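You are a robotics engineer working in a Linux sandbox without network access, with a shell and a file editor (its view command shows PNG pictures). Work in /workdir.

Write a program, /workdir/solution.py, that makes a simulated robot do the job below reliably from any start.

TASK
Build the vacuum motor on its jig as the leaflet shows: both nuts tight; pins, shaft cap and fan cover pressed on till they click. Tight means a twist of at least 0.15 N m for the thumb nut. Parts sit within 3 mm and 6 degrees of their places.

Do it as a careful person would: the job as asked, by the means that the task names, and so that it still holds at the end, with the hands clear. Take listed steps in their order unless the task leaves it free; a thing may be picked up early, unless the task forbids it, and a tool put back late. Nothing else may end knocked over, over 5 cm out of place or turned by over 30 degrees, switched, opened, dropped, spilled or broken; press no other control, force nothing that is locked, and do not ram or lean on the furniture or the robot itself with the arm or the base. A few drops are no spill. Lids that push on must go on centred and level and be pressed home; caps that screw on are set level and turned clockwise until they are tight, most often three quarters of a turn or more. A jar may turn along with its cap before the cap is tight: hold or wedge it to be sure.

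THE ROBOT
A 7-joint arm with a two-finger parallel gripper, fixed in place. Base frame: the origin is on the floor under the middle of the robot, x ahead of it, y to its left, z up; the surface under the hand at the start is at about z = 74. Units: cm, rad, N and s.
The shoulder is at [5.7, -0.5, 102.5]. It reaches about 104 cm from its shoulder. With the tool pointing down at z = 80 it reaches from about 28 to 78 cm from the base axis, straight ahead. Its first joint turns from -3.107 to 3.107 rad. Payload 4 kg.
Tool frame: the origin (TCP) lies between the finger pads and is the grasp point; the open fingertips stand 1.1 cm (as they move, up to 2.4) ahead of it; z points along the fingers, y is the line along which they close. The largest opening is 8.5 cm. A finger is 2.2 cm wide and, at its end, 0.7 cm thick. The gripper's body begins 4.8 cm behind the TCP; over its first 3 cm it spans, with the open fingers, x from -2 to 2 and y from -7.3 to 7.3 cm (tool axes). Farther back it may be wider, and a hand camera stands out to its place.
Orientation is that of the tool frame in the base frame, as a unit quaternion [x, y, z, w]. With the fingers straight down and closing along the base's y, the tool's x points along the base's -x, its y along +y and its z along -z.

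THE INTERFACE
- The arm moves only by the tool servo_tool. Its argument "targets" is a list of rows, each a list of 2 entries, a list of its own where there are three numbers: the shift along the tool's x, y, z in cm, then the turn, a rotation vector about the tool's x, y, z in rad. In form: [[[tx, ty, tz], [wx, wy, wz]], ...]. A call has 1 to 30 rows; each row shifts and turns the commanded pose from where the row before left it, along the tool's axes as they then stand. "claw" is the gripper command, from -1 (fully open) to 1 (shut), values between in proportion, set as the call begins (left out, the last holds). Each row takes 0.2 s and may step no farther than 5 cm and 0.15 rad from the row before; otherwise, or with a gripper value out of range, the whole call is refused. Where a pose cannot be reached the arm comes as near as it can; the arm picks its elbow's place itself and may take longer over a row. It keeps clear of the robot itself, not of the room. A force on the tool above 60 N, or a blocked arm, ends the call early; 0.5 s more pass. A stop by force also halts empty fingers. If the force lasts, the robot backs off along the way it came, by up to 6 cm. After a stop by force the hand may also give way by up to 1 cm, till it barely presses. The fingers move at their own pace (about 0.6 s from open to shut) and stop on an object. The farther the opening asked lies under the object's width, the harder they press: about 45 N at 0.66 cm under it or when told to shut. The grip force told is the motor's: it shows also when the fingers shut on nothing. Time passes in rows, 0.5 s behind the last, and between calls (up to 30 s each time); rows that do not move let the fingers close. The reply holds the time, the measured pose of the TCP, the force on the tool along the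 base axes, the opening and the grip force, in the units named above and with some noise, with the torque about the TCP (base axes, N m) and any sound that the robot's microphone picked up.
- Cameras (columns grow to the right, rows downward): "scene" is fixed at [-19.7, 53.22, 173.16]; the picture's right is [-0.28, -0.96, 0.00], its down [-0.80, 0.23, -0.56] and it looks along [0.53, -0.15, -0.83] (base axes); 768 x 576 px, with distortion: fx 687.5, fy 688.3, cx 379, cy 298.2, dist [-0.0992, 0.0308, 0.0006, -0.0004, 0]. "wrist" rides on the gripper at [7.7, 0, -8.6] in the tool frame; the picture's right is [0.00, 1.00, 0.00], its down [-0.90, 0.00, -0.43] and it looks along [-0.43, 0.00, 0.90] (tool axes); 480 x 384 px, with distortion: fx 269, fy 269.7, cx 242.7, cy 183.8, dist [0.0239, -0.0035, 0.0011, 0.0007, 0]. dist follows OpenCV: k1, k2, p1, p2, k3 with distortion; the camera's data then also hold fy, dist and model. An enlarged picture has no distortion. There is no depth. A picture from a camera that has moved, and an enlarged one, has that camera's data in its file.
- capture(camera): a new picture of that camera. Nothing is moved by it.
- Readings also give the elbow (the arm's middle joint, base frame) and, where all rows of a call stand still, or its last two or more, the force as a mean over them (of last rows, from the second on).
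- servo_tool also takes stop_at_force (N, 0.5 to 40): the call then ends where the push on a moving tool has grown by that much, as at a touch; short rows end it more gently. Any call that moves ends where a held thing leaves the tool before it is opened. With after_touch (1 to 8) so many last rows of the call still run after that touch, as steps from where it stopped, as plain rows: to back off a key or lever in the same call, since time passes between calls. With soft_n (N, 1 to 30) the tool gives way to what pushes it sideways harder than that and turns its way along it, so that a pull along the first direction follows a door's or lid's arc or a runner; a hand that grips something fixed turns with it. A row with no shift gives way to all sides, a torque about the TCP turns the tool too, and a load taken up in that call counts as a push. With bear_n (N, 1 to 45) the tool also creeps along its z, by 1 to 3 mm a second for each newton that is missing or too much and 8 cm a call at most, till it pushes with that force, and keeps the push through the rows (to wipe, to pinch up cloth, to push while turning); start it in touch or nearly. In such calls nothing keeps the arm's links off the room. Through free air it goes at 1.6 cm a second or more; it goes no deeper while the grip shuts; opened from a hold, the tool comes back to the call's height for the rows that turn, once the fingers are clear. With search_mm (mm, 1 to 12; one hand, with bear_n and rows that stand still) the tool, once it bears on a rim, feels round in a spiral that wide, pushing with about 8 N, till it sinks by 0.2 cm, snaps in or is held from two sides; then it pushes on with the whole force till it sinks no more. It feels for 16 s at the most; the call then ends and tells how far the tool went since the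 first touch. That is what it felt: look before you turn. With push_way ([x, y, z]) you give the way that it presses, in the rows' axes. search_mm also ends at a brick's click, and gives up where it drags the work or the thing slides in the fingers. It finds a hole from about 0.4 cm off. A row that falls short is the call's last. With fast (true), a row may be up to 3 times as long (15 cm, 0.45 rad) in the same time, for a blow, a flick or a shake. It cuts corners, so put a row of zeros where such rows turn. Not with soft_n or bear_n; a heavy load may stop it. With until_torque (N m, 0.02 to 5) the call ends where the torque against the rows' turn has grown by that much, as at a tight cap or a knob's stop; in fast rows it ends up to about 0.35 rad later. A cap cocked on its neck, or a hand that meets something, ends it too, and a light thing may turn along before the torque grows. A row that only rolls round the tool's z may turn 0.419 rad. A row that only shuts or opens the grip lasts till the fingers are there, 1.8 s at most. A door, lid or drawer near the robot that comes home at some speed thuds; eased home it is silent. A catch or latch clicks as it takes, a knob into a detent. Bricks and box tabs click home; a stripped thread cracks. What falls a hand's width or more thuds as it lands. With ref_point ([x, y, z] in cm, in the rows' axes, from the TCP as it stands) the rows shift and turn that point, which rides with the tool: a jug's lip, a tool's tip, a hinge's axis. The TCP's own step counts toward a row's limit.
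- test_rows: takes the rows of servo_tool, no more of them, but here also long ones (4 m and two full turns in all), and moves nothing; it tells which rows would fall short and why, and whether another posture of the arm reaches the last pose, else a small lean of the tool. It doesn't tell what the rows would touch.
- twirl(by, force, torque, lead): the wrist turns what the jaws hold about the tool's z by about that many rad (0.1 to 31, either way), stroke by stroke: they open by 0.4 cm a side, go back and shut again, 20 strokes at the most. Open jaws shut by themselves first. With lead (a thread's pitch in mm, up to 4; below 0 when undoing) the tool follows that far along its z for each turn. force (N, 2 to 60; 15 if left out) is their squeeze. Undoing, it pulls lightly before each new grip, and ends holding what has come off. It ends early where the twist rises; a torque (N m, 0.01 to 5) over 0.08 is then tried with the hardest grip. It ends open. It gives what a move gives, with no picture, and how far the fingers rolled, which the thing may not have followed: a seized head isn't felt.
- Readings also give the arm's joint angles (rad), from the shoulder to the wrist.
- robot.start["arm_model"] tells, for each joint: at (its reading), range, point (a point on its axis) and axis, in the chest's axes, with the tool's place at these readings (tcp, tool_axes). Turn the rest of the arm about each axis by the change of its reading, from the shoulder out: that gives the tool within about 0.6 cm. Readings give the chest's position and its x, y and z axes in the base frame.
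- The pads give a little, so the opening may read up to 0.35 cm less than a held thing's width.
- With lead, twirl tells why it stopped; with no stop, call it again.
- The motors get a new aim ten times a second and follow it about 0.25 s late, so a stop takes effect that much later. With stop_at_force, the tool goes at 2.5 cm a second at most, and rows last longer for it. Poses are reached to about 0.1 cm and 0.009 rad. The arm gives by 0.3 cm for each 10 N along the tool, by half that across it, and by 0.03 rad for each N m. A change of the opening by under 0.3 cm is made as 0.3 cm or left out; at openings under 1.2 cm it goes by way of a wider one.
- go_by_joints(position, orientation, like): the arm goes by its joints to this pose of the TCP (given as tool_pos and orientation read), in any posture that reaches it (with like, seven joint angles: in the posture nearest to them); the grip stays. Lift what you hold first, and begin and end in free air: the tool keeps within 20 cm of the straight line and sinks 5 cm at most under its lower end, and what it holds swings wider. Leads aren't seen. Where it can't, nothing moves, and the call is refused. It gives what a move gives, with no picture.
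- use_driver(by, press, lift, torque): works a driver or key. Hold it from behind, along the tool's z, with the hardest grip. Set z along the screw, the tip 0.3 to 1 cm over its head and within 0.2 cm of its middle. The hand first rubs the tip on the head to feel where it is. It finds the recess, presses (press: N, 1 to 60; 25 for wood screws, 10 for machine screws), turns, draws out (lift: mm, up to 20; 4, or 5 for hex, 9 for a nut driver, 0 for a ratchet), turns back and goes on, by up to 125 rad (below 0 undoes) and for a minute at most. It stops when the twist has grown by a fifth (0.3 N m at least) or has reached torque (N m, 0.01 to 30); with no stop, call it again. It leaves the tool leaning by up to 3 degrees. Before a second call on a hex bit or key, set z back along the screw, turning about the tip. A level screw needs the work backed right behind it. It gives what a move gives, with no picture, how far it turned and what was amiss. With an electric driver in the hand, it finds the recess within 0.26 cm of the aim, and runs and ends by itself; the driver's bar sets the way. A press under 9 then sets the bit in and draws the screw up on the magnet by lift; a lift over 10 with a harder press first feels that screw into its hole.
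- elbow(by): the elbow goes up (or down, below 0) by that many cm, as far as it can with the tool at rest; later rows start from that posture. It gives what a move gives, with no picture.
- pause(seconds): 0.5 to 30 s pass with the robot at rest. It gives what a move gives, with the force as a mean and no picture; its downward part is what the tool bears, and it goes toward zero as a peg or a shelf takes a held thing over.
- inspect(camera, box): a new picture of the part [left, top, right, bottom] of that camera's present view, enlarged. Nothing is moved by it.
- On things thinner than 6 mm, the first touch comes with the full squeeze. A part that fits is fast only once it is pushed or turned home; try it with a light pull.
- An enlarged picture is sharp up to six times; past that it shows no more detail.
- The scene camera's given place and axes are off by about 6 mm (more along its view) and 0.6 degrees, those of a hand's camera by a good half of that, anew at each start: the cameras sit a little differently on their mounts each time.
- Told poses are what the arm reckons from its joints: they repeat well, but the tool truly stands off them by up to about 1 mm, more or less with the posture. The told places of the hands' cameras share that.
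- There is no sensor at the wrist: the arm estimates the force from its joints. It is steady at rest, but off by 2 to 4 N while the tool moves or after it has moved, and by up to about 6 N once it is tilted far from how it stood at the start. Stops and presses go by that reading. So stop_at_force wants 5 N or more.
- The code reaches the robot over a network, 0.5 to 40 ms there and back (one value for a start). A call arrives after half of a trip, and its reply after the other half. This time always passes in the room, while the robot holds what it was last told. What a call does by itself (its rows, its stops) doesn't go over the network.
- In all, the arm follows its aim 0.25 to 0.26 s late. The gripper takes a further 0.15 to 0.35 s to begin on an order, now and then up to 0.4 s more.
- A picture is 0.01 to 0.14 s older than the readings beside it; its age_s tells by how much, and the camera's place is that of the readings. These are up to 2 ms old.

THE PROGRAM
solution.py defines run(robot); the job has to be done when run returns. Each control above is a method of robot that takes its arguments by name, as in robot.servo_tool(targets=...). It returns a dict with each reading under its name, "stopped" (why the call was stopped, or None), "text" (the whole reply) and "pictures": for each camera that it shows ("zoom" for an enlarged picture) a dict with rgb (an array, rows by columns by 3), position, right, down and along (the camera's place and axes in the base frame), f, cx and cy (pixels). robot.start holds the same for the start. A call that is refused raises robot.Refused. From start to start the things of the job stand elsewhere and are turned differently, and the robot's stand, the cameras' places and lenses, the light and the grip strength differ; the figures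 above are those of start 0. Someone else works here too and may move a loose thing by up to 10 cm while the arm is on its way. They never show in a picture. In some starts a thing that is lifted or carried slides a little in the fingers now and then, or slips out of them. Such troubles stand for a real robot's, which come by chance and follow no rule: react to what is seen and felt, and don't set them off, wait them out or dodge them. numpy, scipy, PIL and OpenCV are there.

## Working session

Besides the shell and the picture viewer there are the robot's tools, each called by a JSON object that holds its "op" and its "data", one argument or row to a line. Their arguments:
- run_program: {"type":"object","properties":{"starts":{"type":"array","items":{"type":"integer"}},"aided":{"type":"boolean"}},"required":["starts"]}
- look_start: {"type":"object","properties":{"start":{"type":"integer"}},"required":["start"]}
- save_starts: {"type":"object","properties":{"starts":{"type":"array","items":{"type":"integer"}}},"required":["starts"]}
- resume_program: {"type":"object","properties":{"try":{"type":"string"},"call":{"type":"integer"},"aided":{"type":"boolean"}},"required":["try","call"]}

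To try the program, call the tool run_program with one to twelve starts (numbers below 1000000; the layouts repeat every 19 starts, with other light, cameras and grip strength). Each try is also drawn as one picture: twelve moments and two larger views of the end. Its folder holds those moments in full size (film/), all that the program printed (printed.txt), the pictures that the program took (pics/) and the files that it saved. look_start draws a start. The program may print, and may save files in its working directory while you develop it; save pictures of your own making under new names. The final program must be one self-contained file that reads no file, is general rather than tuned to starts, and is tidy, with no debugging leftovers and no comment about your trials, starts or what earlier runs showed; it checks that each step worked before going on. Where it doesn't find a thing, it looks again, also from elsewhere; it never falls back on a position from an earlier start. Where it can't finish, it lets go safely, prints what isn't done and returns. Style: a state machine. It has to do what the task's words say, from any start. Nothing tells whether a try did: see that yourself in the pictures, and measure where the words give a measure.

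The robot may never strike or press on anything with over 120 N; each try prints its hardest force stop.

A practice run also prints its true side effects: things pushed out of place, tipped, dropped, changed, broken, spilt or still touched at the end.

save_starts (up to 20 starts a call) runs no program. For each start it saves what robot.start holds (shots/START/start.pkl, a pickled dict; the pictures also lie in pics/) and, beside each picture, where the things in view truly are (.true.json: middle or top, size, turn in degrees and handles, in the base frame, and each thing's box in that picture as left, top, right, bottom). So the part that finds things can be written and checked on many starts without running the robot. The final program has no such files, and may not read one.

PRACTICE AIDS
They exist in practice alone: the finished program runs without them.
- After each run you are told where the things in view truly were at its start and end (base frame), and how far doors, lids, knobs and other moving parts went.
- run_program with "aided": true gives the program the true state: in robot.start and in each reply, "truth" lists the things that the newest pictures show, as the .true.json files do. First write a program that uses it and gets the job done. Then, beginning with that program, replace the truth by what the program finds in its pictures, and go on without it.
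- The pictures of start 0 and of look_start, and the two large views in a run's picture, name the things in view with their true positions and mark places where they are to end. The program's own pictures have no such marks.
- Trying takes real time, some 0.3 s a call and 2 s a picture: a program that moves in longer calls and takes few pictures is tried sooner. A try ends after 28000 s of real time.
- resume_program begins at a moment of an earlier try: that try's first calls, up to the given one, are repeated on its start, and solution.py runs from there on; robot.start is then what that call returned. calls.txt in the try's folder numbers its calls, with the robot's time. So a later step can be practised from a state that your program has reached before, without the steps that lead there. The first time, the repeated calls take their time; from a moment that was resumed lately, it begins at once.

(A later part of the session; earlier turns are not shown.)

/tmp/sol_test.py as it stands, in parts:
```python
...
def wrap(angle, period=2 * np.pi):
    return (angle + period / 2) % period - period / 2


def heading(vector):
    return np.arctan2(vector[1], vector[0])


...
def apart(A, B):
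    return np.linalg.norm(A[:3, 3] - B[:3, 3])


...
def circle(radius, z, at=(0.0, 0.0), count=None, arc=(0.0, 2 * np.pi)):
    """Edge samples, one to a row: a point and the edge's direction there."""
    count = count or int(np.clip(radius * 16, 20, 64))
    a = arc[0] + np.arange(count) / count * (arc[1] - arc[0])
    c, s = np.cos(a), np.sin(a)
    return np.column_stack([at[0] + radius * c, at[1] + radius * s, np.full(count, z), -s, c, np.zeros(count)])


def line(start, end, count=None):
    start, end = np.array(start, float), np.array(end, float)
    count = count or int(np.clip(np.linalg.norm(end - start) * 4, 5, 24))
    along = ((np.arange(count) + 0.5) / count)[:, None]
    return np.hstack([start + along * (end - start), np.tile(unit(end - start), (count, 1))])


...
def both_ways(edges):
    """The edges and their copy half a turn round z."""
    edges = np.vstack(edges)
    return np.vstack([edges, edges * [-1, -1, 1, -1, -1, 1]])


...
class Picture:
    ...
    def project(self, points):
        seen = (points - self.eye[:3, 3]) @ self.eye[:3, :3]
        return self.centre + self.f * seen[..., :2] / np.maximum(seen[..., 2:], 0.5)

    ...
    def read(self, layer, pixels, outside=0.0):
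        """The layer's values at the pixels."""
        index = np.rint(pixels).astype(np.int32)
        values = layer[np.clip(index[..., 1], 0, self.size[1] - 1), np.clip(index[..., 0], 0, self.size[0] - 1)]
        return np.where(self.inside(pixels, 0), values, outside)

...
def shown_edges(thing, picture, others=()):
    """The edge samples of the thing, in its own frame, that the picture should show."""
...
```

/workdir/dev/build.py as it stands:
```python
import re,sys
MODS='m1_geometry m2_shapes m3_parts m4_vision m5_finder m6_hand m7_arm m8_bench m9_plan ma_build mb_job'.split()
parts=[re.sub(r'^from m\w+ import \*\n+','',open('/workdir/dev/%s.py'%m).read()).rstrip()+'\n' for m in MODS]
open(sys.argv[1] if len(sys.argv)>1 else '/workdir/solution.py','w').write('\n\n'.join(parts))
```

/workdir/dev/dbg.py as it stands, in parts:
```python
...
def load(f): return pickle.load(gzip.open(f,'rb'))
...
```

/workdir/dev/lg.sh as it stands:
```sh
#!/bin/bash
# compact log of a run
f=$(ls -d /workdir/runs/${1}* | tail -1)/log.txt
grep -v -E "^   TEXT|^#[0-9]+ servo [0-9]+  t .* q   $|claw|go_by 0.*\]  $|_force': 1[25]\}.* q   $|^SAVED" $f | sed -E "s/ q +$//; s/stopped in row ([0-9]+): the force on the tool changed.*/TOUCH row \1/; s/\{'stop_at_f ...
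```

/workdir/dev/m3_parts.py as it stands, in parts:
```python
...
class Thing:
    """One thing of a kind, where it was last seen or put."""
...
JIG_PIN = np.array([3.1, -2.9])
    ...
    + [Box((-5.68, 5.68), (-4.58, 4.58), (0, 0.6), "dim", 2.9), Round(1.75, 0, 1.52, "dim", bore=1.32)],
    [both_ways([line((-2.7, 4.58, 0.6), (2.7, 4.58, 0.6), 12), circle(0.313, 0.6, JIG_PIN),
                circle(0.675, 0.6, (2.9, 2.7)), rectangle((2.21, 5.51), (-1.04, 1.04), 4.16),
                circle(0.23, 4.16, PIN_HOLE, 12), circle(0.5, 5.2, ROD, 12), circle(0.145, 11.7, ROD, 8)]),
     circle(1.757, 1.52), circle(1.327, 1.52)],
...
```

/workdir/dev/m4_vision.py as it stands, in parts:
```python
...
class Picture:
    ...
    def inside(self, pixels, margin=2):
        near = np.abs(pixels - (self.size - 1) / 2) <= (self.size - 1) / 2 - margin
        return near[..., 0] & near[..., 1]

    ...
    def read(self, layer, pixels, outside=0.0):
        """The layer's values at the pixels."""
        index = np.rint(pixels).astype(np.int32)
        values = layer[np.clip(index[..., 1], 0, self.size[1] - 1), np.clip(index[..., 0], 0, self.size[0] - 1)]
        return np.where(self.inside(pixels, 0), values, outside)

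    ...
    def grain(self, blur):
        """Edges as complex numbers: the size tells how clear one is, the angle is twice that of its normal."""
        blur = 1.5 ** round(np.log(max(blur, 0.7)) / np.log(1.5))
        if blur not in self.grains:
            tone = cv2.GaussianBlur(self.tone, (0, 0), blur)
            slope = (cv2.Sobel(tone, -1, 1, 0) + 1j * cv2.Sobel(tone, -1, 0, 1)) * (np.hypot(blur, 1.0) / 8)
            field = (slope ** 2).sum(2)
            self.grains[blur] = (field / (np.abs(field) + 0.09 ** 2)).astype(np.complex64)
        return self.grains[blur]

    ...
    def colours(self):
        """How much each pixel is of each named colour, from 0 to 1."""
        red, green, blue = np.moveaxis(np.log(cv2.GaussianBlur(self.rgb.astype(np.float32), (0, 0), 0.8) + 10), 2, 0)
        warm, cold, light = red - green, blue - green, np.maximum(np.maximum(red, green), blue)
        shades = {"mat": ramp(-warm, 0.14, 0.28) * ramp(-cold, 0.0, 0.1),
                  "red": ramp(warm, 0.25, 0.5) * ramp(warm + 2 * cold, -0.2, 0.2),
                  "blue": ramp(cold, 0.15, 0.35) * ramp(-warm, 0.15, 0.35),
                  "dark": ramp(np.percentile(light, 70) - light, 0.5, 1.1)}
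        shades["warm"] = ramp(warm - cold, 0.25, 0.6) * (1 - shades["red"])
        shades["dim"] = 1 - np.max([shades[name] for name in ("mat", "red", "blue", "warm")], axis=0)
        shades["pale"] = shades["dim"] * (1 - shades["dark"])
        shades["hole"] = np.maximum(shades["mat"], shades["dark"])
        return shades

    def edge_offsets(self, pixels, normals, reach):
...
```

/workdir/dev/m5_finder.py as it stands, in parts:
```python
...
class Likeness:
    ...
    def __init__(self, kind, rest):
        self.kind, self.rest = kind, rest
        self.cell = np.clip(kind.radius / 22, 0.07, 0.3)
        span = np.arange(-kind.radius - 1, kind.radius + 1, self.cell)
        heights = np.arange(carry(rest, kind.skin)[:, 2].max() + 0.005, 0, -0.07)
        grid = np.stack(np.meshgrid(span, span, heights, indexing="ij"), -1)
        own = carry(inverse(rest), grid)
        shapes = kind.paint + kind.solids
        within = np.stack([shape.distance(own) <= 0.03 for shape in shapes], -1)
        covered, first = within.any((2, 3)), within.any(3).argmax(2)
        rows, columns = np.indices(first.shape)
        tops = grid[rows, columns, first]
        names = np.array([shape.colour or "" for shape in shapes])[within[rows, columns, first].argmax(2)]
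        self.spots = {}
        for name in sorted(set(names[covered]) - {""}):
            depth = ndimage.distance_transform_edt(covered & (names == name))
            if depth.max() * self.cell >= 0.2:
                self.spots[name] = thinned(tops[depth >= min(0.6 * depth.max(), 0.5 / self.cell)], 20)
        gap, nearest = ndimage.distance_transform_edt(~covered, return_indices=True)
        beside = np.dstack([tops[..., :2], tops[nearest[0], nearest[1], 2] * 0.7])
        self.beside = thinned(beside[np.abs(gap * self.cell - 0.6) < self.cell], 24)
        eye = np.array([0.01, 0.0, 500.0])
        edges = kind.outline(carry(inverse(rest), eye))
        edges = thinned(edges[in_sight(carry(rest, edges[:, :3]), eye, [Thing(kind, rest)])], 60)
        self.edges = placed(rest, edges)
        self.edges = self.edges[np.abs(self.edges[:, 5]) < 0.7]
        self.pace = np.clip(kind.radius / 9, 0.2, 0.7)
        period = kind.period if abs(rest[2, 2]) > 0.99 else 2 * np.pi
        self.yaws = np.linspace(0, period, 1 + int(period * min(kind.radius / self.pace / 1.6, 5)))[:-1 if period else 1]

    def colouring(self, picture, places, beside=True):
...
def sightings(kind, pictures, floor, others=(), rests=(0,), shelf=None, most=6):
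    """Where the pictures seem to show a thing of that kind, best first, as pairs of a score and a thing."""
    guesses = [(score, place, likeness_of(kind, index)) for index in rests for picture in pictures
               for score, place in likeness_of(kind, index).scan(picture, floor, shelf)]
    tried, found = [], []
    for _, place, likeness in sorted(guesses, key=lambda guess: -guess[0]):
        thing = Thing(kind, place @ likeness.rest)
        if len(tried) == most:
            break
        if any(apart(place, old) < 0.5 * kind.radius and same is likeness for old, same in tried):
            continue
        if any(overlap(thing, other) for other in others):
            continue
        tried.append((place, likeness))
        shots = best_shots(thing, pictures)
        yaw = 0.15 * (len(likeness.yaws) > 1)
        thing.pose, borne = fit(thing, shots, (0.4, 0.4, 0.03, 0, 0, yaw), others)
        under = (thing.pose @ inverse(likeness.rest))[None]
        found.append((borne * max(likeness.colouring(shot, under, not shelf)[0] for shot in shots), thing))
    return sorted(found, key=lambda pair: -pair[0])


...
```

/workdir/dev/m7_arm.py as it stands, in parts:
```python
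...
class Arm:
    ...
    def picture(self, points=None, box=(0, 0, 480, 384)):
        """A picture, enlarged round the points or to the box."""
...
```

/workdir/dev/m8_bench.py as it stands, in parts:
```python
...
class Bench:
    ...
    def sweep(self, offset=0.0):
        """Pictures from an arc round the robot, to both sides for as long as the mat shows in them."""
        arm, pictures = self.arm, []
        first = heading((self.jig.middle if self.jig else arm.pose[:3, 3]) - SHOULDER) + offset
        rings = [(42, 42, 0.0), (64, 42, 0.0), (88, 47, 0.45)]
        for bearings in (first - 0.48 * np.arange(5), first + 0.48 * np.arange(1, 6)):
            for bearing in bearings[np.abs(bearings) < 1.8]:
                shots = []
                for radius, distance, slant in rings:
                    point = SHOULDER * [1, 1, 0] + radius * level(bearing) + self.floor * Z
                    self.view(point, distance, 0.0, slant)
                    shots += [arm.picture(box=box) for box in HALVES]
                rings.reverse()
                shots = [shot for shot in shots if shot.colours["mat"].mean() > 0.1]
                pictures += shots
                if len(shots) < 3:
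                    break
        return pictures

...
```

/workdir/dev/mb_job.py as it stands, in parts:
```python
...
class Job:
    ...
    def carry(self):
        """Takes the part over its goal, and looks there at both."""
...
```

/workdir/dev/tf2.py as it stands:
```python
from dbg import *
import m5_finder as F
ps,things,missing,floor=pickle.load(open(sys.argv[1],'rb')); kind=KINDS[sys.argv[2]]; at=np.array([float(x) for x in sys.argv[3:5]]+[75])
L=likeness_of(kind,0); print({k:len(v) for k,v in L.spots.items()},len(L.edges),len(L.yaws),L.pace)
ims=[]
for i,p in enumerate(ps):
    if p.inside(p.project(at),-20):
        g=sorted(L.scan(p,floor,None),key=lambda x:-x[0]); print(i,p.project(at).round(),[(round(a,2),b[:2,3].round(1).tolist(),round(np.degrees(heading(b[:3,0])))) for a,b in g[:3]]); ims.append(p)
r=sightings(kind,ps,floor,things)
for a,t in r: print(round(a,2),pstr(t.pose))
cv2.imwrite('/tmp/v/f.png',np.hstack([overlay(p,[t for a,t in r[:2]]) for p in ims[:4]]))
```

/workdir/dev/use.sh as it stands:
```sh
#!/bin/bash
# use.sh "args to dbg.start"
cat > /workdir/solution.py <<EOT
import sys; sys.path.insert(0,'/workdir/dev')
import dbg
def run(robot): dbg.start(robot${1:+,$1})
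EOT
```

View /tmp/v/f.png

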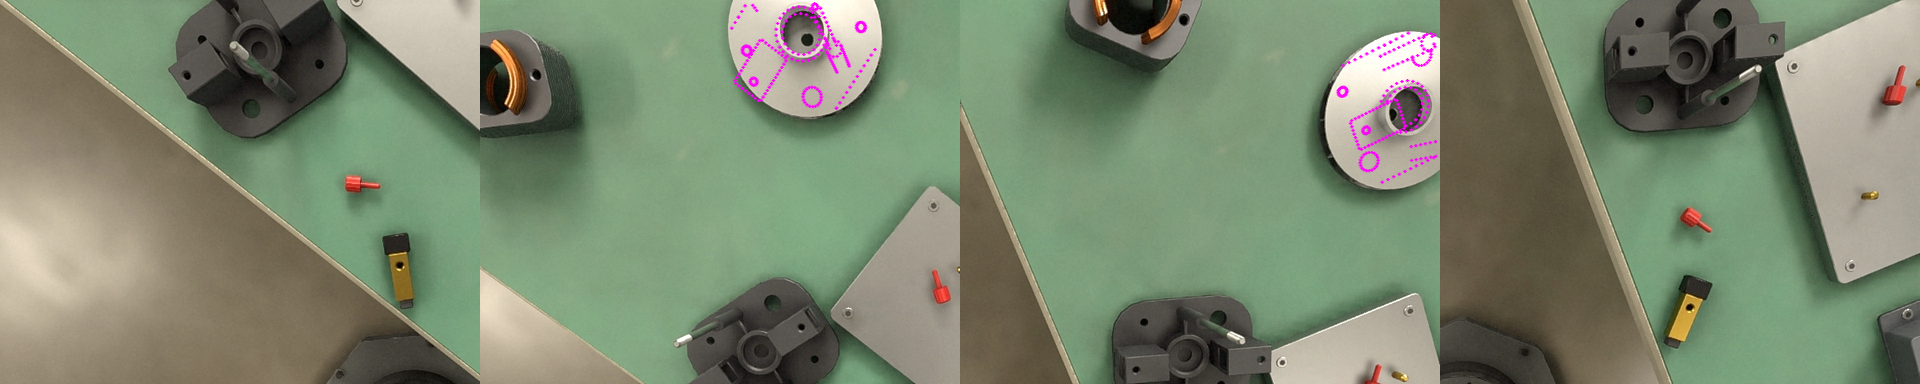

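```bash
cd /workdir/dev; python - <<'EOF'
s=open('m3_parts.py').read()
s=s.replace("""    [both_ways([line((-2.7, 4.58, 0.6), (2.7, 4.58, 0.6), 12), circle(0.313, 0.6, JIG_PIN),
""","""    [both_ways([line((-2.7, 4.58, 0.6), (2.7, 4.58, 0.6), 12), circle(0.313, 0.6, JIG_PIN),
                circle(2.95, 0.6, (2.7, 1.6), 10, (0.1, 1.6)), circle(2.95, 0.6, (-2.7, 1.6), 10, (1.7, 3.2)),
""")
open('m3_parts.py','w').write(s)
s=open('m5_finder.py').read()
s=s.replace("""        if any(apart(place, old) < 0.5 * kind.radius and same is likeness for old, same in tried):
            continue
""","""        turns = [abs(wrap(heading(place[:3, 0]) - heading(old[:3, 0]), likeness.period or 0.1))
                 for old, same in tried if same is likeness and apart(place, old) < 0.5 * kind.radius]
        if len(turns) > 1 or (turns and turns[0] < 0.4):
            continue
""").replace("""        period = kind.period if abs(rest[2, 2]) > 0.99 else 2 * np.pi
        self.yaws = np.linspace(0, period, 1 + int(period * min(kind.radius / self.pace / 1.6, 5)))[:-1 if period else 1]
""","""        self.period = kind.period if abs(rest[2, 2]) > 0.99 else 2 * np.pi
        count = int(self.period * min(kind.radius / self.pace / 1.6, 5))
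        self.yaws = np.linspace(0, self.period, max(count, 1), endpoint=False)
""").replace("most=6","most=10")
open('m5_finder.py','w').write(s)
s=open('m8_bench.py').read()
s=s.replace("""        rings = [(42, 42, 0.0), (64, 42, 0.0), (88, 47, 0.45)]
""","""        rings = [[(40, 42, 0.0), (60, 42, 0.0), (84, 46, 0.4)], [(93, 48, 0.5), (70, 42, 0.1), (49, 42, 0.0)]]
""").replace("for radius, distance, slant in rings:","for radius, distance, slant in rings[0]:")
open('m8_bench.py','w').write(s)
EOF
python tf2.py $(ls ../runs/031_start5/fits/find* | head -1) "end frame" 40 43.3 | tail -10
cat > look.py <<'EOF'
from dbg import *
import glob
# look.py run start scale fitnumber... : overlays of fit results drawn after enlarging -> /tmp/v/f.png
def big(p,things,k=2,others=()):
    im=cv2.resize(np.ascontiguousarray((255*(p.rgb[...,::-1]/255.)**.75).astype(np.uint8)),None,fx=k,fy=k,interpolation=cv2.INTER_CUBIC)
    for t in things:
        E=shown_edges(t,p,others)
        for u in (p.project(carry(t.pose,E[:,:3]))+.5)*k-.5: cv2.circle(im,(int(round(u[0]*8)),int(round(u[1]*8))),8,(255,0,255),-1,cv2.LINE_AA,3)
    return im
if __name__=='__main__':
    ims=[]
    for n in sys.argv[4:]:
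        f=glob.glob('../runs/%s_start%s/fits/f%s*.pkl'%(sys.argv[1],sys.argv[2],n)); f.sort()
        th,ps,sp,ot,ab,r=pickle.load(open(f[0],'rb')); ims+=[big(p,[Thing(th.kind,r[0])],float(sys.argv[3]),[o for o in ot if o is not th]) for p in ps]
    w=max(1,int(1600/ims[0].shape[1])); w=min(w,len(ims)); ims=[cv2.resize(i,ims[0].shape[1::-1]) for i in ims]; ims+=[ims[0]*0]*(-len(ims)%w)
    cv2.imwrite('/tmp/v/f.png',np.vstack([np.hstack(ims[k:k+w]) for k in range(0,len(ims),w)]))
EOF
python look.py 031 5 1.1 0177_012 0187_017
```

```text
0.56 [40.001 43.075 74.132] yaw 161.1 tilt 0.0
0.54 [39.994 43.075 74.132] yaw -18.8 tilt 0.0
0.09 [60.799 54.441 74.139] yaw 0.8 tilt 0.0
0.07 [60.731 54.67  74.139] yaw 33.6 tilt 0.0
0.07 [71.697 72.937 74.14 ] yaw 58.1 tilt 0.0
0.04 [78.239 27.844 74.139] yaw 76.3 tilt 0.0
0.03 [78.731 31.5   74.138] yaw 161.6 tilt 0.0
0.02 [75.654 17.589 74.138] yaw 127.9 tilt 0.0
0.02 [ 54.779 -14.241  74.138] yaw 28.1 tilt 0.0
0.01 [74.881 18.239 74.138] yaw 168.3 tilt 0.0
```

View /tmp/v/f.png

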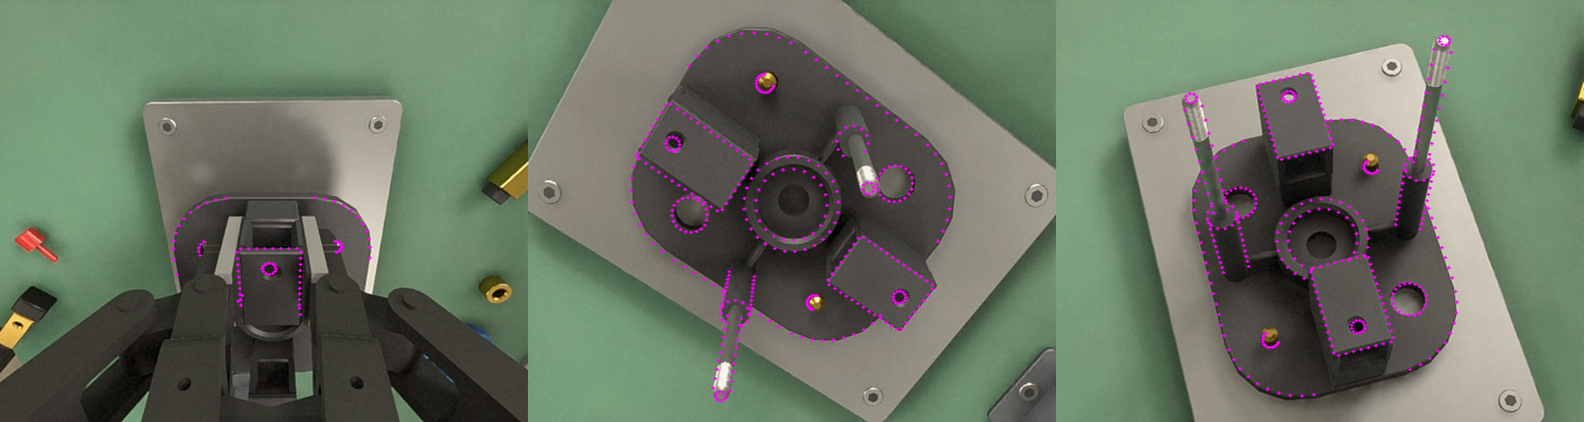

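```bash
cd /workdir/dev; python - <<'EOF'
s=open('m4_vision.py').read()
s=s.replace("""        if blur not in self.grains:
""","""        if blur not in self.grains:
            self.grains = dict(list(self.grains.items())[-2:])
""").replace("""        return shades
""","""        return {name: shade.astype(np.float16) for name, shade in shades.items()}
""").replace("return np.where(self.inside(pixels, 0), values, outside)","return np.where(self.inside(pixels, 0), values, np.float32(outside)).astype(np.result_type(values, np.float32))")
s=s.replace("return np.where(self.inside(pixels, 0), values, np.float32(outside)).astype(np.result_type(values, np.float32))","return np.where(self.inside(pixels, 0), values, np.float32(outside))")
open('m4_vision.py','w').write(s)
s=open('m8_bench.py').read()
s=s.replace('shot.colours["mat"].mean() > 0.1','np.mean(shot.colours["mat"] > 0.5) > 0.1')
open('m8_bench.py','w').write(s)
EOF
python -c "
import numpy as np; print(np.__version__, np.where([True],np.ones(1,np.float16),np.float32(1)).dtype)"; python tf2.py $(ls ../runs/031_start5/fits/find* | head -1) "end frame" 40 43.3 | tail -10 | head -2; ./use.sh
(while true; do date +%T; ps -eo rss,pcpu,cmd --sort=-rss | head -4 | cut -c1-100; sleep 60; done > /tmp/mon.txt 2>&1 &)
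```

```text
2.3.5 float32
0.56 [40.001 43.075 74.132] yaw 161.1 tilt 0.0
0.54 [39.994 43.075 74.132] yaw -18.8 tilt 0.0
```

{"op": "run_program", "data": {
  "starts": [19,20,21,22]
}}

```text
start 19: the program ran to its end; ended at 927 s after 370 calls; force stops 0; side effects: none; picture: runs/032_start19/film.png
truly, at the start (base frame, cm): end frame middle [25.2, 42.9, 79.8], turned -14.0 degrees; wound stator middle [13.8, 56.0, 76.3], turned -139.0 degrees; wound rotor middle [55.9, 0.4, 76.0], turned -8.0 degrees; fan bracket middle [23.1, 70.0, 75.5], turned -80.0 degrees; shaft spacer middle [35.6, 48.5, 74.5], turned -54.0 degrees; fan impeller middle [40.8, 56.9, 75.0], turned -44.0 degrees; flanged collar middle [48.6, 22.7, 74.5], turned -15.0 degrees; inlet seal middle [54.6, 43.1, 74.5], turned 122.0 degrees; motor bearing middle [35.4, 21.6, 74.4], turned 52.0 degrees; brush holder middle [29.1, 31.4, 74.7], turned 56.0 degrees; motor bearing middle [67.5, -3.2, 74.4], turned 170.0 degrees; brush holder middle [48.9, 46.7, 74.7], turned -140.0 degrees; shaft cap middle [62.3, 38.0, 74.7], turned 169.0 degrees; fan cover middle [80.7, 10.7, 76.7], turned -14.0 degrees; lock pin middle [67.4, 5.3, 74.6], turned -107.0 degrees; lock pin middle [54.7, 48.3, 74.6], turned 79.0 degrees
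truly, at the end (base frame, cm): end frame middle [46.3, 35.0, 81.2], turned -45.0 degrees; wound stator middle [46.3, 35.1, 82.1], turned 135.0 degrees; wound rotor middle [46.3, 35.0, 82.9], turned -151.0 degrees; fan bracket middle [23.1, 70.0, 75.5], turned -80.0 degrees; shaft spacer middle [35.6, 48.5, 74.5], turned -54.0 degrees; fan impeller middle [40.8, 56.9, 75.0], turned -44.0 degrees; flanged collar middle [48.6, 22.7, 74.5], turned -15.0 degrees; inlet seal middle [54.6, 43.1, 74.5], turned 122.0 degrees; motor bearing middle [46.3, 35.0, 76.8], turned 53.0 degrees; brush holder middle [43.3, 38.0, 78.5], turned 135.0 degrees; motor bearing middle [67.5, -3.2, 74.4], turned 170.0 degrees; brush holder middle [49.2, 32.1, 78.5], turned -45.0 degrees; shaft cap middle [62.3, 38.0, 74.7], turned 169.0 degrees; fan cover middle [80.7, 10.7, 76.7], turned -14.0 degrees; lock pin middle [67.4, 5.3, 74.6], turned -107.0 degrees; lock pin middle [41.7, 38.4, 79.9], turned 167.0 degrees

start 20: the program ran to its end; ended at 1240 s after 575 calls; force stops 0; side effects: none; picture: runs/032_start20/film.png
truly, at the start (base frame, cm): end frame middle [28.3, 40.0, 79.8], turned -49.0 degrees; wound stator middle [13.6, 50.6, 76.3], turned -73.0 degrees; wound rotor middle [56.9, 5.0, 76.0], turned 34.0 degrees; fan bracket middle [24.2, 69.9, 75.5], turned 68.0 degrees; shaft spacer middle [76.8, 3.4, 74.5], turned -178.0 degrees; fan impeller middle [47.5, 51.4, 75.0], turned 56.0 degrees; flanged collar middle [36.2, 31.6, 74.5], turned -143.0 degrees; inlet seal middle [59.9, 36.0, 74.5], turned -165.0 degrees; motor bearing middle [35.7, 24.6, 74.4], turned -170.0 degrees; brush holder middle [42.3, 27.4, 74.7], turned -48.0 degrees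; motor bearing middle [44.7, 19.5, 74.4], turned 39.0 degrees; brush holder middle [50.4, 16.5, 74.7], turned -133.0 degrees; shaft cap middle [70.2, 1.2, 74.7], turned -169.0 degrees; fan cover middle [81.3, 13.4, 76.7], turned -45.0 degrees; lock pin middle [90.5, 17.6, 74.6], turned 90.0 degrees; lock pin middle [73.3, 9.2, 74.6], turned -144.0 degrees
truly, at the end (base frame, cm): end frame middle [49.9, 31.5, 81.2], turned 135.0 degrees; wound stator middle [49.8, 31.5, 82.1], turned -45.0 degrees; wound rotor middle [49.9, 31.6, 82.9], turned -165.0 degrees; fan bracket middle [24.2, 69.9, 75.5], turned 68.0 degrees; shaft spacer middle [76.8, 3.4, 74.5], turned -178.0 degrees; fan impeller middle [47.5, 51.4, 75.0], turned 56.0 degrees; flanged collar middle [36.2, 31.6, 74.5], turned -143.0 degrees; inlet seal middle [59.9, 36.0, 74.5], turned -165.0 degrees; motor bearing middle [35.7, 24.6, 74.4], turned -170.0 degrees; brush holder middle [46.9, 34.4, 78.5], turned 135.0 degrees; brush holder middle [52.8, 28.5, 78.5], turned -45.0 degrees; shaft cap middle [70.2, 1.2, 74.7], turned -169.0 degrees; fan cover middle [81.3, 13.4, 76.7], turned -45.0 degrees; lock pin middle [46.6, 34.9, 79.9], turned 135.0 degrees; lock pin middle [53.2, 28.2, 79.4], turned -40.0 degrees; thumb nut middle [72.7, 25.4, 74.9], turned -46.0 degrees

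start 21: the program ran to its end; ended at 820 s after 382 calls; force stops 0; side effects: none; picture: runs/032_start21/film.png
truly, at the start (base frame, cm): end frame middle [38.2, 25.4, 79.8], turned 121.0 degrees; wound stator middle [23.1, 38.2, 76.3], turned 134.0 degrees; wound rotor middle [73.0, -10.8, 76.0], turned 175.0 degrees; fan bracket middle [44.0, 57.2, 75.5], turned -154.0 degrees; shaft spacer middle [61.6, -3.8, 74.5], turned 125.0 degrees; fan impeller middle [49.8, 38.0, 75.0], turned -168.0 degrees; flanged collar middle [69.7, 1.3, 74.5], turned 13.0 degrees; inlet seal middle [74.2, 21.6, 74.5], turned -61.0 degrees; motor bearing middle [48.0, 16.0, 74.4], turned 5.0 degrees; brush holder middle [54.5, 6.9, 74.7], turned -153.0 degrees; motor bearing middle [79.4, 12.5, 74.4], turned -53.0 degrees; brush holder middle [66.2, 27.3, 74.7], turned 140.0 degrees; shaft cap middle [59.7, 11.6, 74.7], turned 128.0 degrees; fan cover middle [93.3, 7.1, 76.7], turned 93.0 degrees; lock pin middle [58.8, -6.6, 74.6], turned 169.0 degrees; lock pin middle [68.9, 5.5, 74.6], turned -55.0 degrees
truly, at the end (base frame, cm): end frame middle [56.9, 24.4, 81.2], turned -45.0 degrees; wound stator middle [56.9, 24.5, 82.1], turned 135.0 degrees; wound rotor middle [56.9, 24.4, 82.9], turned 90.0 degrees; fan bracket middle [44.0, 57.2, 75.5], turned -154.0 degrees; shaft spacer middle [61.6, -3.8, 74.5], turned 125.0 degrees; fan impeller middle [49.8, 38.0, 75.0], turned -168.0 degrees; flanged collar middle [69.7, 1.3, 74.5], turned 13.0 degrees; inlet seal middle [12.0, 52.4, 74.5], turned -1.0 degrees; motor bearing middle [56.9, 24.4, 76.8], turned 5.0 degrees; motor bearing middle [22.5, 51.0, 74.4], turned 8.0 degrees; brush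 holder middle [59.8, 21.4, 78.5], turned -45.0 degrees; shaft cap middle [33.0, 40.6, 74.7], turned -52.0 degrees; fan cover middle [93.3, 7.1, 76.7], turned 93.0 degrees; lock pin middle [58.8, -6.6, 74.6], turned 169.0 degrees; lock pin middle [68.9, 5.5, 74.6], turned -55.0 degrees; thumb nut middle [61.2, 2.3, 74.9], turned -47.0 degrees

start 22: the program ran to its end; ended at 878 s after 533 calls; force stops 13, the hardest at 82 N; side effects: none; picture: runs/032_start22/film.png
truly, at the start (base frame, cm): end frame middle [41.1, 36.7, 79.8], turned 160.0 degrees; wound stator middle [30.8, 46.4, 76.3], turned -60.0 degrees; wound rotor middle [75.8, 37.0, 76.0], turned 43.0 degrees; fan bracket middle [38.5, 61.1, 75.5], turned 77.0 degrees; shaft spacer middle [66.1, 20.6, 74.5], turned 78.0 degrees; fan impeller middle [54.4, 49.4, 75.0], turned 136.0 degrees; flanged collar middle [68.4, 5.0, 74.5], turned -15.0 degrees; inlet seal middle [68.6, 41.4, 74.5], turned 4.0 degrees; motor bearing middle [59.1, 23.6, 74.4], turned -151.0 degrees; brush holder middle [47.4, 25.9, 74.7], turned -58.0 degrees; motor bearing middle [86.3, 20.1, 74.4], turned 60.0 degrees; brush holder middle [54.9, 19.5, 74.7], turned -50.0 degrees; shaft cap middle [72.3, 8.4, 74.7], turned -54.0 degrees; fan cover middle [101.8, 21.8, 76.7], turned 7.0 degrees; lock pin middle [59.2, 38.0, 76.0], turned -162.0 degrees; lock pin middle [79.8, 27.0, 74.6], turned 43.0 degrees
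truly, at the end (base frame, cm): end frame middle [27.0, 49.5, 77.5], turned 59.0 degrees; wound stator middle [25.2, 59.0, 76.9], turned -4.0 degrees; wound rotor middle [29.9, 66.1, 76.0], turned 144.0 degrees; fan bracket middle [40.0, 61.7, 75.5], turned 76.0 degrees; shaft spacer middle [66.1, 20.6, 74.5], turned 78.0 degrees; fan impeller middle [54.4, 49.4, 75.0], turned 136.0 degrees; flanged collar middle [68.4, 5.0, 74.5], turned -15.0 degrees; inlet seal middle [32.2, 47.0, 74.5], turned 13.0 degrees; brush holder middle [27.1, 49.8, 82.4], turned 59.0 degrees; motor bearing middle [86.3, 20.1, 74.4], turned 60.0 degrees; brush holder middle [67.8, 30.0, 76.1], turned -82.0 degrees; shaft cap middle [72.3, 8.4, 74.7], turned -54.0 degrees; fan cover middle [101.8, 21.8, 76.7], turned 7.0 degrees; lock pin middle [18.0, 58.5, 74.6], turned 168.0 degrees; lock pin middle [49.2, 55.7, 74.6], turned -24.0 degrees; thumb nut middle [68.8, 14.7, 74.9], turned -45.0 degrees
```

```bash
cd /workdir/dev; python sm.py 032 | cut -c1-230; tail -15 /tmp/mon.txt; for s in 19 20 21 22; do stat -c '%w %y' ../runs/032_start$s/log.txt | cut -c12-19,48-55; done
```

```text
== 032_start19 done 6 t 927.3
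missing [] way [] 
#228 brush holder -> mat cost 3.11 w 1.40 tilts 0 0 [49. 46.5 74.8] [15.4 54.3 74.1] cpu 7.0
#231 first brush holder: the brush holder doesn't show under the fingers
#236 search first brush holder] brush holder 
#292 lock pin -> mat cost 5.40 w 1.18 tilts 0 0 [54.8 48.1 74.6] [22.2 52.9 74.7] cpu 19.7
#335 first lock pin: the lock pin sits askew
#346 first lock pin: there is no way to move the lock pin
#351 first lock pin: there is no way to move the lock pin
#354 first lock pin: there is no way to move the lock pin
#359 first lock pin: there is no way to move the lock pin
#362 first lock pin: there is no way to move the lock pin
#367 first lock pin: there is no way to move the lock pin
#370 Not done: first lock pin, second lock pin, fan bracket, upper bearing, first thumb nut, second thumb nut, spacer, impeller, collar, shaft cap, fan cover, inlet seal
== 032_start20 done 7 t 1239.9
#49 go_by_jo d
#51 go_by_jo d
#53 go_by_jo d
#53 end frame: the arm does not get there
missing [] way ['brush holder'] 
#123 brush holder -> mat cost 2.14 w 5.80 tilts 0 0 [42.3 27.4 74.7] [33.1 53.5 74. ] cpu 3.3
#278 first brush holder: the brush holder doesn't show under the fingers
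#283 search first brush holder] brush holder 
#340 lock pin -> mat cost 6.39 w 1.18 tilts 15 15 [73.3 9.2 74.6] [18.3 51.5 74.6] cpu 22.5
#436 lock pin -> mat cost 8.08 w 2.60 tilts 30 30 [90.5 17.6 74.6] [28.9 54.6 74.6] cpu 20.3
#550 second lock pin: the lock pin isn't home
#557 second lock pin: there is no way to move the lock pin
#560 second lock pin: there is no way to move the lock pin
#563 second lock pin: there is no way to move the lock pin
#566 second lock pin: there is no way to move the lock pin
#569 second lock pin: there is no way to move the lock pin
#572 second lock pin: there is no way to move the lock pin
#575 Not done: second lock pin, fan bracket, upper bearing, first thumb nut, second thumb nut, spacer, impeller, collar, shaft cap, fan cover, inlet seal
== 032_start21 done 6 t 819.7
missing [] way [] 
#138 go_by_j d
#213 brush holder -> mat cost 2.71 w 5.80 tilts 0 0 [66.3 27.3 74.8] [29.6 49.8 74.1] cpu 7.0
#300 bearing -> mat cost 2.26 w 2.47 tilts 15 15 [79.4 12.5 74.5] [28.5 49.5 74.1] cpu 0.9
#344 bearing -> mat cost 1.41 w 2.47 tilts 0 0 [28.5 49.5 74.5] [22.5 51. 74.1] cpu 1.0
#362 inlet seal -> mat cost 2.17 w 0.92 tilts 0 0 [74.3 21.6 74.5] [12. 52.5 74. ] cpu 1.0
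#382 Not done: first lock pin, second lock pin, fan bracket, upper bearing, first thumb nut, second thumb nut, spacer, impeller, collar, shaft cap, fan cover, inlet seal
== 032_start22 done 6 t 877.7
#47 go_by_jo d
#49 go_by_jo d
#51 go_by_jo d
#51 end frame: the arm does not get there
#100 go_by_j d
#102 go_by_j d
#104 go_by_j d
#104 end frame: the arm does not get there
missing [] way ['inlet seal', 'lock pin'] 
#165 lock pin -> mat cost 6.89 w 2.60 tilts 15 15 [59.1 38. 76.1] [16.7 58.8 74.7] cpu 5.2
#183 inlet seal -> mat cost 3.90 w 0.92 tilts 30 30 [68.5 41.4 74.5] [42. 48. 74.] cpu 1.6
#290 rotor -> mat cost 7.40 w 3.96 tilts 15 15 [76.4 37.7 76.1] [12.1 75.8 76.1] cpu 2.1
#431 search first lock pin] lock pin 
#440 search first lock pin] lock pin 
#447 lock pin -> mat cost 7.72 w 2.60 tilts 30 30 [56.4 39.2 76.7] [30.3 46.9 74.7] cpu 16.7
#452 first lock pin: the lock pin doesn't show under the fingers
#457 lock pin -> mat cost 8.57 w 2.60 tilts 30 30 [56.4 39.2 76.7] [25.8 51.4 74.7] cpu 21.3
#471 servo 4 t 806.9 [27.67, 52.61, 86.76] F [-2.4, -1.8, -7.7] o 2.08 q [1.0, 0.6, -0.2, 2.0, -0.2, -0.0, 0.4] stopped in row 4: the force on the tool passed its limit at 69 N (the readings are from after the stop); the commanded
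#473 go_by_j d
#476 servo 7 t 812.6 [27.58, 52.28, 86.89] F [-3.5, -2.5, -7.5] o 2.08 q [1.0, 0.6, -0.1, 2.0, -0.2, 0.0, 0.3] stopped in row 7: the force on the tool passed its limit at 70 N (the readings are from after the stop); the commanded 
#476 first lock pin: the arm does not get there
#477 go_by 0 t 816.1 [27.77, 54.18, 84.27] F [-0.9, -0.6, -10.2] o 2.08 q [1.2, 0.8, 0.0, 1.4, 0.0, 0.8, -0.1] the force on the tool passed its limit at 71 N (the readings are from after the stop); the commanded pose is now the me
#481 servo 2 t 820.4 [26.69, 52.78, 82.21] F [-1.3, -1.5, 0.2] o 2.08 q [1.2, 0.8, -0.0, 1.4, 0.0, 0.9, -0.2] stopped in row 2: the force on the tool passed its limit at 81 N (the readings are from after the stop); the commanded p
#485 servo 2 t 825.8 [26.24, 52.65, 81.42] F [-2.0, -4.0, 3.1] o 2.08 q [1.2, 0.8, -0.0, 1.4, 0.0, 0.9, -0.2] stopped in row 2: the force on the tool passed its limit at 62 N (the readings are from after the stop); the commanded p
#485 first lock pin: the arm does not get there
#491 servo 2 t 832.0 [26.15, 51.88, 81.18] F [0.3, -2.1, -3.9] o 2.24 q [1.2, 0.8, -0.0, 1.4, 0.0, 0.9, -0.1] stopped in row 2: the force on the tool passed its limit at 72 N (the readings are from after the stop); the commanded p
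#494 servo 5 t 835.9 [25.94, 51.75, 80.64] F [0.3, -2.3, 0.8] o 2.24 q [1.2, 0.8, -0.0, 1.4, 0.0, 0.9, -0.2] stopped in row 5: the force on the tool passed its limit at 60 N (the readings are from after the stop); the commanded po
#494 first lock pin: the arm does not get there
#501 servo 2 t 842.7 [27.56, 50.68, 80.37] F [-0.7, -0.6, -0.9] o 2.32 q [1.2, 0.8, -0.0, 1.5, 0.0, 0.9, -0.1] stopped in row 2: the force on the tool passed its limit at 75 N (the readings are from after the stop); the commanded 
#506 servo 2 t 848.2 [27.54, 50.4, 80.29] F [-1.2, -2.5, 3.8] o 2.32 q [1.2, 0.8, -0.0, 1.5, 0.0, 0.8, -0.1] stopped in row 2: the force on the tool passed its limit at 79 N (the readings are from after the stop); the commanded po
#506 first lock pin: the arm does not get there
#513 servo 2 t 855.2 [30.52, 48.75, 80.35] F [-1.6, -2.9, 3.9] o 2.32 q [1.1, 0.8, -0.0, 1.5, 0.0, 0.9, -0.1] stopped in row 2: the force on the tool passed its limit at 82 N (the readings are from after the stop); the commanded p
#517 servo 2 t 860.2 [30.42, 48.76, 80.3] F [-3.0, -2.1, 1.6] o 2.32 q [1.1, 0.8, 0.0, 1.5, 0.0, 0.8, -0.1] stopped in row 2: the force on the tool passed its limit at 61 N (the readings are from after the stop); the commanded pos
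#517 first lock pin: the arm does not get there
#524 servo 2 t 867.0 [27.47, 50.21, 80.31] F [-2.6, -1.1, 2.6] o 2.32 q [1.2, 0.8, -0.0, 1.5, 0.0, 0.8, -0.1] stopped in row 2: the force on the tool passed its limit at 81 N (the readings are from after the stop); the commanded p
#529 servo 2 t 872.7 [27.46, 50.34, 80.33] F [-2.3, 0.6, 2.6] o 2.32 q [1.2, 0.8, -0.0, 1.5, 0.0, 0.8, -0.1] stopped in row 2: the force on the tool passed its limit at 81 N (the readings are from after the stop); the commanded po
#529 first lock pin: the arm does not get there
#533 Not done: first lock pin, second lock pin, fan bracket, upper bearing, first thumb nut, second thumb nut, spacer, impeller, collar, shaft cap, fan cover, inlet seal
15:34:19
  RSS %CPU CMD
13608  0.1 /process_api --firecracker-init --addr 0.0.0.0:2024 --max-ws-buffer-size 32768 --block-lo
 5176  0.0 bash /dev/fd/3
15:35:19
  RSS %CPU CMD
13612  0.1 /process_api --firecracker-init --addr 0.0.0.0:2024 --max-ws-buffer-size 32768 --block-lo
 5176  0.0 bash /dev/fd/3
15:36:19
  RSS %CPU CMD
13612  0.1 /process_api --firecracker-init --addr 0.0.0.0:2024 --max-ws-buffer-size 32768 --block-lo
 5176  0.0 bash /dev/fd/3
14:37:4915:31:09
14:37:4915:09:05
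14:37:4914:59:46
14:37:4915:00:39
```

```bash
cd /workdir/dev; grep -h -A1 REFUSED ../runs/032_start2[012]/log.txt | cut -c1-300 | head -12; grep -n -B6 -m1 REFUSED ../runs/032_start20/log.txt | cut -c1-250; awk 'NR%4==1 || NR%4==2' /tmp/mon.txt | head -0; grep -A1 "RSS" /tmp/mon.txt | grep -v -E "RSS|--" | awk '{print $1}' | sort -n | tail -1
```

```text
#49 go_by_joints REFUSED it found no way there; nothing moved
#50 servo 2  t 37.5 [47.39, 54.51, 107.66] F [0.1, -1.0, -1.5] o 8.51 q   
#51 go_by_joints REFUSED it found no way there; nothing moved
#52 servo 4  t 39.0 [47.41, 54.51, 119.63] F [0.2, -0.5, -1.5] o 8.51 q   
#53 go_by_joints REFUSED it found no way there; nothing moved
SAY end frame: the arm does not get there
--
#138 go_by_joints REFUSED it found no way there; nothing moved
#139 servo 5  t 257.2 [31.87, 9.57, 106.92] F [1.4, -3.1, 1.2] o 1.87 q   
--
#47 go_by_joints REFUSED it found no way there; nothing moved
#48 servo 2  t 38.5 [26.78, 61.72, 107.85] F [-1.4, 0.0, -2.4] o 8.51 q   
13-#35 servo 5  t 25.9 [48.81, -8.57, 105.78] F [-0.4, -0.4, -1.7] o 8.51 q   
14-#38 servo 6  t 27.7 [32.91, -21.7, 105.84] F [0.3, 0.2, -2.1] o 8.51 q   
15-#41 servo 6  t 29.6 [48.53, -34.33, 105.76] F [-0.5, 0.2, -1.7] o 8.51 q   
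16-#44 servo 4  t 31.0 [56.69, -40.91, 104.9] F [-1.0, -0.6, -2.1] o 8.51 q   
17-#47 go_by 0 {'like': [0.21, 0.45, 0.13, 1.5, -0.11, 0.52, 0.09]} t 33.9 [72.34, 8.03, 104.62] F [-0.6, -2.6, -1.6] o 8.51 q [0.2, 0.4, 0.1, 1.5, -0.1, 0.5, 0.1]  
18-#48 go_by 0 {'like': [0.96, 0.47, 0.06, 1.48, -0.05, 0.48, 0.04]} t 36.6 [47.39, 54.48, 104.59] F [-0.1, -1.2, -2.8] o 8.51 q [1.0, 0.5, 0.1, 1.5, -0.0, 0.5, 0.0]  
19:#49 go_by_joints REFUSED it found no way there; nothing moved
577204
```

```bash
cd /workdir/dev; ./lg.sh 032_start19 190 | grep -v "^STATE \(choose\|locate\|release\|accept\|plan\|grasp\|carry\|insert\)" | sed -n '/second brush holder: done/,$p' | head -60
```

```text
SAY second brush holder: done
FIT f0293_090 locate lock pin step [ 0.055 0.247 -0. -0. 0. 0.017] borne 0.85 [55.074 49.392 74.645] yaw -99.6 tilt 90.0
PLAN lock pin -> mat cost 5.40 w 1.18 tilts 0 0 [54.8 48.1 74.6] [22.2 52.9 74.7] cpu 19.7
FIT f0296_091 take lock pin step [-0.078 0.085 -0.001 0. -0. 0.001] borne 0.79 [54.994 49.477 74.644] yaw -98.8 tilt 90.0
FIT f0302_092 look_in_hand lock pin step [ 0.021 -0.01 0.039 0. 0. 0. ] borne 0.65 [22.178 52.893 76.67 ] yaw -126.5 tilt 89.9
FIT f0302_093 look_in_hand lock pin step [-0.071 -0.015 0.181 0.001 -0.01 0.006] borne 0.71 [22.091 52.858 76.507] yaw -162.2 tilt 89.3
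FIT f0302_094 look_in_hand lock pin step [-0.003 -0.002 0.003 0. -0. 0.001] borne 0.69 [22.088 52.857 76.503] yaw -162.3 tilt 89.3
#305 servo 4 saf10 [20.5, 52.35, 76.62] F [1.1, -0.4, 4.3] o 1.16
INSERTED h -0.18 aside 0.13 tilt 0.001
FIT f0309_095 locate lock pin step [ 0.177 -0.017 0.001 0. -0. 0.002] borne 0.83 [22.402 52.9 74.657] yaw -139.3 tilt 90.0
PLAN lock pin -> first lock pin cost 2.40 w 1.18 tilts 45 45 [21.2 52.5 74.7] [43.1 38.2 78.1] cpu 20.0
FIT f0313_096 take lock pin step [-0.073 -0.028 -0.001 0. -0. 0.003] borne 0.62 [22.328 52.875 74.657] yaw 13.0 tilt 90.0
FIT f0320_097 look_in_hand lock pin step [ 0.003 -0.011 0.013 0. -0.013 -0.002] borne 0.64 [43.214 38.374 81.449] yaw -45.5 tilt 0.9
FIT f0320_098 look_in_hand lock pin step [-0.052 -0.003 0.301 0.001 0.165 -0.013] borne 0.74 [43.567 37.995 81.375] yaw -45.0 tilt 9.5
FIT f0320_099 look_in_hand lock pin step [ 0.014 -0.002 0.017 0. 0.014 0. ] borne 0.70 [43.606 37.959 81.391] yaw -45.0 tilt 10.3
FIT f0324_100 look_in_hand lock pin step [-0.106 -0.002 -0.065 0. 0.009 -0. ] borne 0.72 [42.897 38.291 81.589] yaw -15.5 tilt 0.5
FIT f0324_101 look_in_hand lock pin step [-0.162 0.007 0.227 -0.008 0.037 -0.003] borne 0.78 [43.065 38.213 81.345] yaw -15.7 tilt 2.1
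FIT f0324_102 look_in_hand lock pin step [-0.004 -0.005 0.009 0.001 0.002 -0. ] borne 0.74 [43.073 38.218 81.337] yaw -15.7 tilt 2.2
FIT f0325_103 sight work step [ 0.015 -0.021 0.001 0. -0. -0.008] borne 0.48 [-0.274 0.366 0.001] yaw -0.5 tilt 0.0
#328 servo 5 saf10 [41.28, 38.8, 83.48] F [-2.0, 0.9, 8.2] o 1.16
#329 servo 5 {'bear_n': 12, } [41.35, 38.8, 83.47] F [-1.9, 0.6, 12.6] o 1.16
#330 servo 2 {'bear_n': 12, , 'search_mm': 3} [40.89, 38.5, 82.43] F [-0.8, 2.7, 2.0] o 1.16 q [1.2, 0.7, 0.1, 1.8, 0.8, 0.7, -2.1] stopped in row 2: it sank and bears again, or is held from
INSERTED h 0.13 aside 0.44 tilt 0.025
STATE check #332 [first lock pin] lock pin 
FIT f0336_104 sight work step [ 0.001 -0.018 0.036 0. 0. -0.001] borne 0.42 [-0.048 0.047 0.036] yaw -0.1 tilt 0.0
FIT f0336_105 examine lock pin step [-0.231 -0.006 -0.471 0.001 -0.016 0. ] borne 0.22 [42.894 38.23 77.687] yaw -15.8 tilt 0.9
FIT f0336_106 examine lock pin step [-0.301 -0.147 -0.13 0.002 -0.023 -0. ] borne 0.17 [42.832 38.091 78.779] yaw -15.8 tilt 1.3
FIT f0336_107 examine lock pin step [-0.071 0.073 -0.038 -0.013 -0.006 0. ] borne 0.08 [43.042 38.294 79.621] yaw -15.8 tilt 0.9
FIT f0336_108 examine lock pin step [-0.77 -0.118 0.192 0.016 0.143 -0.006] borne 0.37 [42.149 38.138 78.364] yaw -16.2 tilt 8.3
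FIT f0336_109 examine lock pin step [-0.027 0.013 -0.029 0.004 0.006 -0. ] borne 0.43 [42.114 38.155 78.335] yaw -16.2 tilt 8.7
FIT f0336_110 examine lock pin step [-0.699 -0.121 -0.577 0.027 0.046 -0. ] borne 0.40 [42.345 38.149 78.333] yaw -15.8 tilt 3.0
FIT f0336_111 examine lock pin step [-0.011 0.003 -0.006 0.002 0.006 0. ] borne 0.40 [42.327 38.154 78.327] yaw -15.8 tilt 3.4
FIT f0336_112 examine lock pin step [-0.693 -0.265 -1.068 -0.105 -0.121 0.001] borne 0.34 [42.567 37.837 78.607] yaw -15.4 tilt 9.2
FIT f0336_113 examine lock pin step [ 0.004 -0.003 -0.01 -0.004 -0.004 0. ] borne 0.33 [42.577 37.83 78.598] yaw -15.4 tilt 9.5
SAY first lock pin: the lock pin sits askew
STATE recover #336 [first lock pin] lock pin the lock pin sits askew
FIT f0339_114 locate lock pin step [-0.275 -0.007 0. -0. -0. 0.004] borne 0.31 [41.84 38.148 78.3 ] yaw -16.0 tilt 8.7
FIT f0343_115 locate lock pin step [-0.008 -0.026 0.001 0. 0. -0.012] borne 0.50 [42.106 38.132 78.3 ] yaw -16.9 tilt 8.7
FIT f0345_116 locate fan cover step [ 0.041 0.146 -0.003 0. -0. -0. ] borne 0.70 [80.776 10.602 74.06 ] yaw -0.0 tilt 0.0
FIT f0347_117 locate lock pin step [-0.418 0.092 0. -0. -0. 0.012] borne 0.37 [41.688 38.222 78.3 ] yaw -16.3 tilt 8.7
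SAY first lock pin: there is no way to move the lock pin
STATE recover #347 [first lock pin] lock pin there is no way to move the lock pin
FIT f0350_118 locate lock pin step [ 0.146 -0.041 0. 0. -0. -0.003] borne 0.32 [41.833 38.181 78.3 ] yaw -16.5 tilt 8.7
FIT f0352_119 locate lock pin step [ 0.461 -0.052 0.004 0. 0. -0.034] borne 0.42 [42.149 38.176 78.304] yaw -18.2 tilt 8.7
SAY first lock pin: there is no way to move the lock pin
STATE recover #352 [first lock pin] lock pin there is no way to move the lock pin
FIT f0355_120 locate lock pin step [-0.031 -0.034 0. 0. 0. -0. ] borne 0.35 [42.118 38.143 78.304] yaw -18.2 tilt 8.7
SAY first lock pin: there is no way to move the lock pin
STATE recover #355 [first lock pin] lock pin there is no way to move the lock pin
FIT f0358_121 locate lock pin step [-0.431 0.132 -0. -0. -0. 0.015] borne 0.33 [41.687 38.272 78.304] yaw -17.4 tilt 8.7
FIT f0360_122 locate lock pin step [ 0.032 0.031 0.001 0. -0. -0.017] borne 0.50 [42.152 38.177 78.305] yaw -19.2 tilt 8.7
SAY first lock pin: there is no way to move the lock pin
STATE recover #360 [first lock pin] lock pin there is no way to move the lock pin
FIT f0363_123 locate lock pin step [-0.436 0.073 0. -0. -0. 0.014] borne 0.35 [41.715 38.247 78.305] yaw -18.4 tilt 8.7
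SAY first lock pin: there is no way to move the lock pin
STATE recover #363 [first lock pin] lock pin there is no way to move the lock pin
FIT f0366_124 locate lock pin step [ 0.119 -0.04 -0. -0. 0. 0.016] borne 0.30 [41.834 38.204 78.305] yaw -17.5 tilt 8.7
FIT f0368_125 locate lock pin step [ 0.421 -0.054 0.004 0. 0. -0.026] borne 0.43 [42.137 38.198 78.309] yaw -19.9 tilt 8.7
SAY first lock pin: there is no way to move the lock pin
STATE recover #368 [first lock pin] lock pin there is no way to move the lock pin
```

```bash
cd /workdir/dev; python look.py 032 19 1.1 0320_097 0320_098 0324_100 0324_102 0325_103 0336_104 0302_092 0302_094
```

```text
(no output)
```

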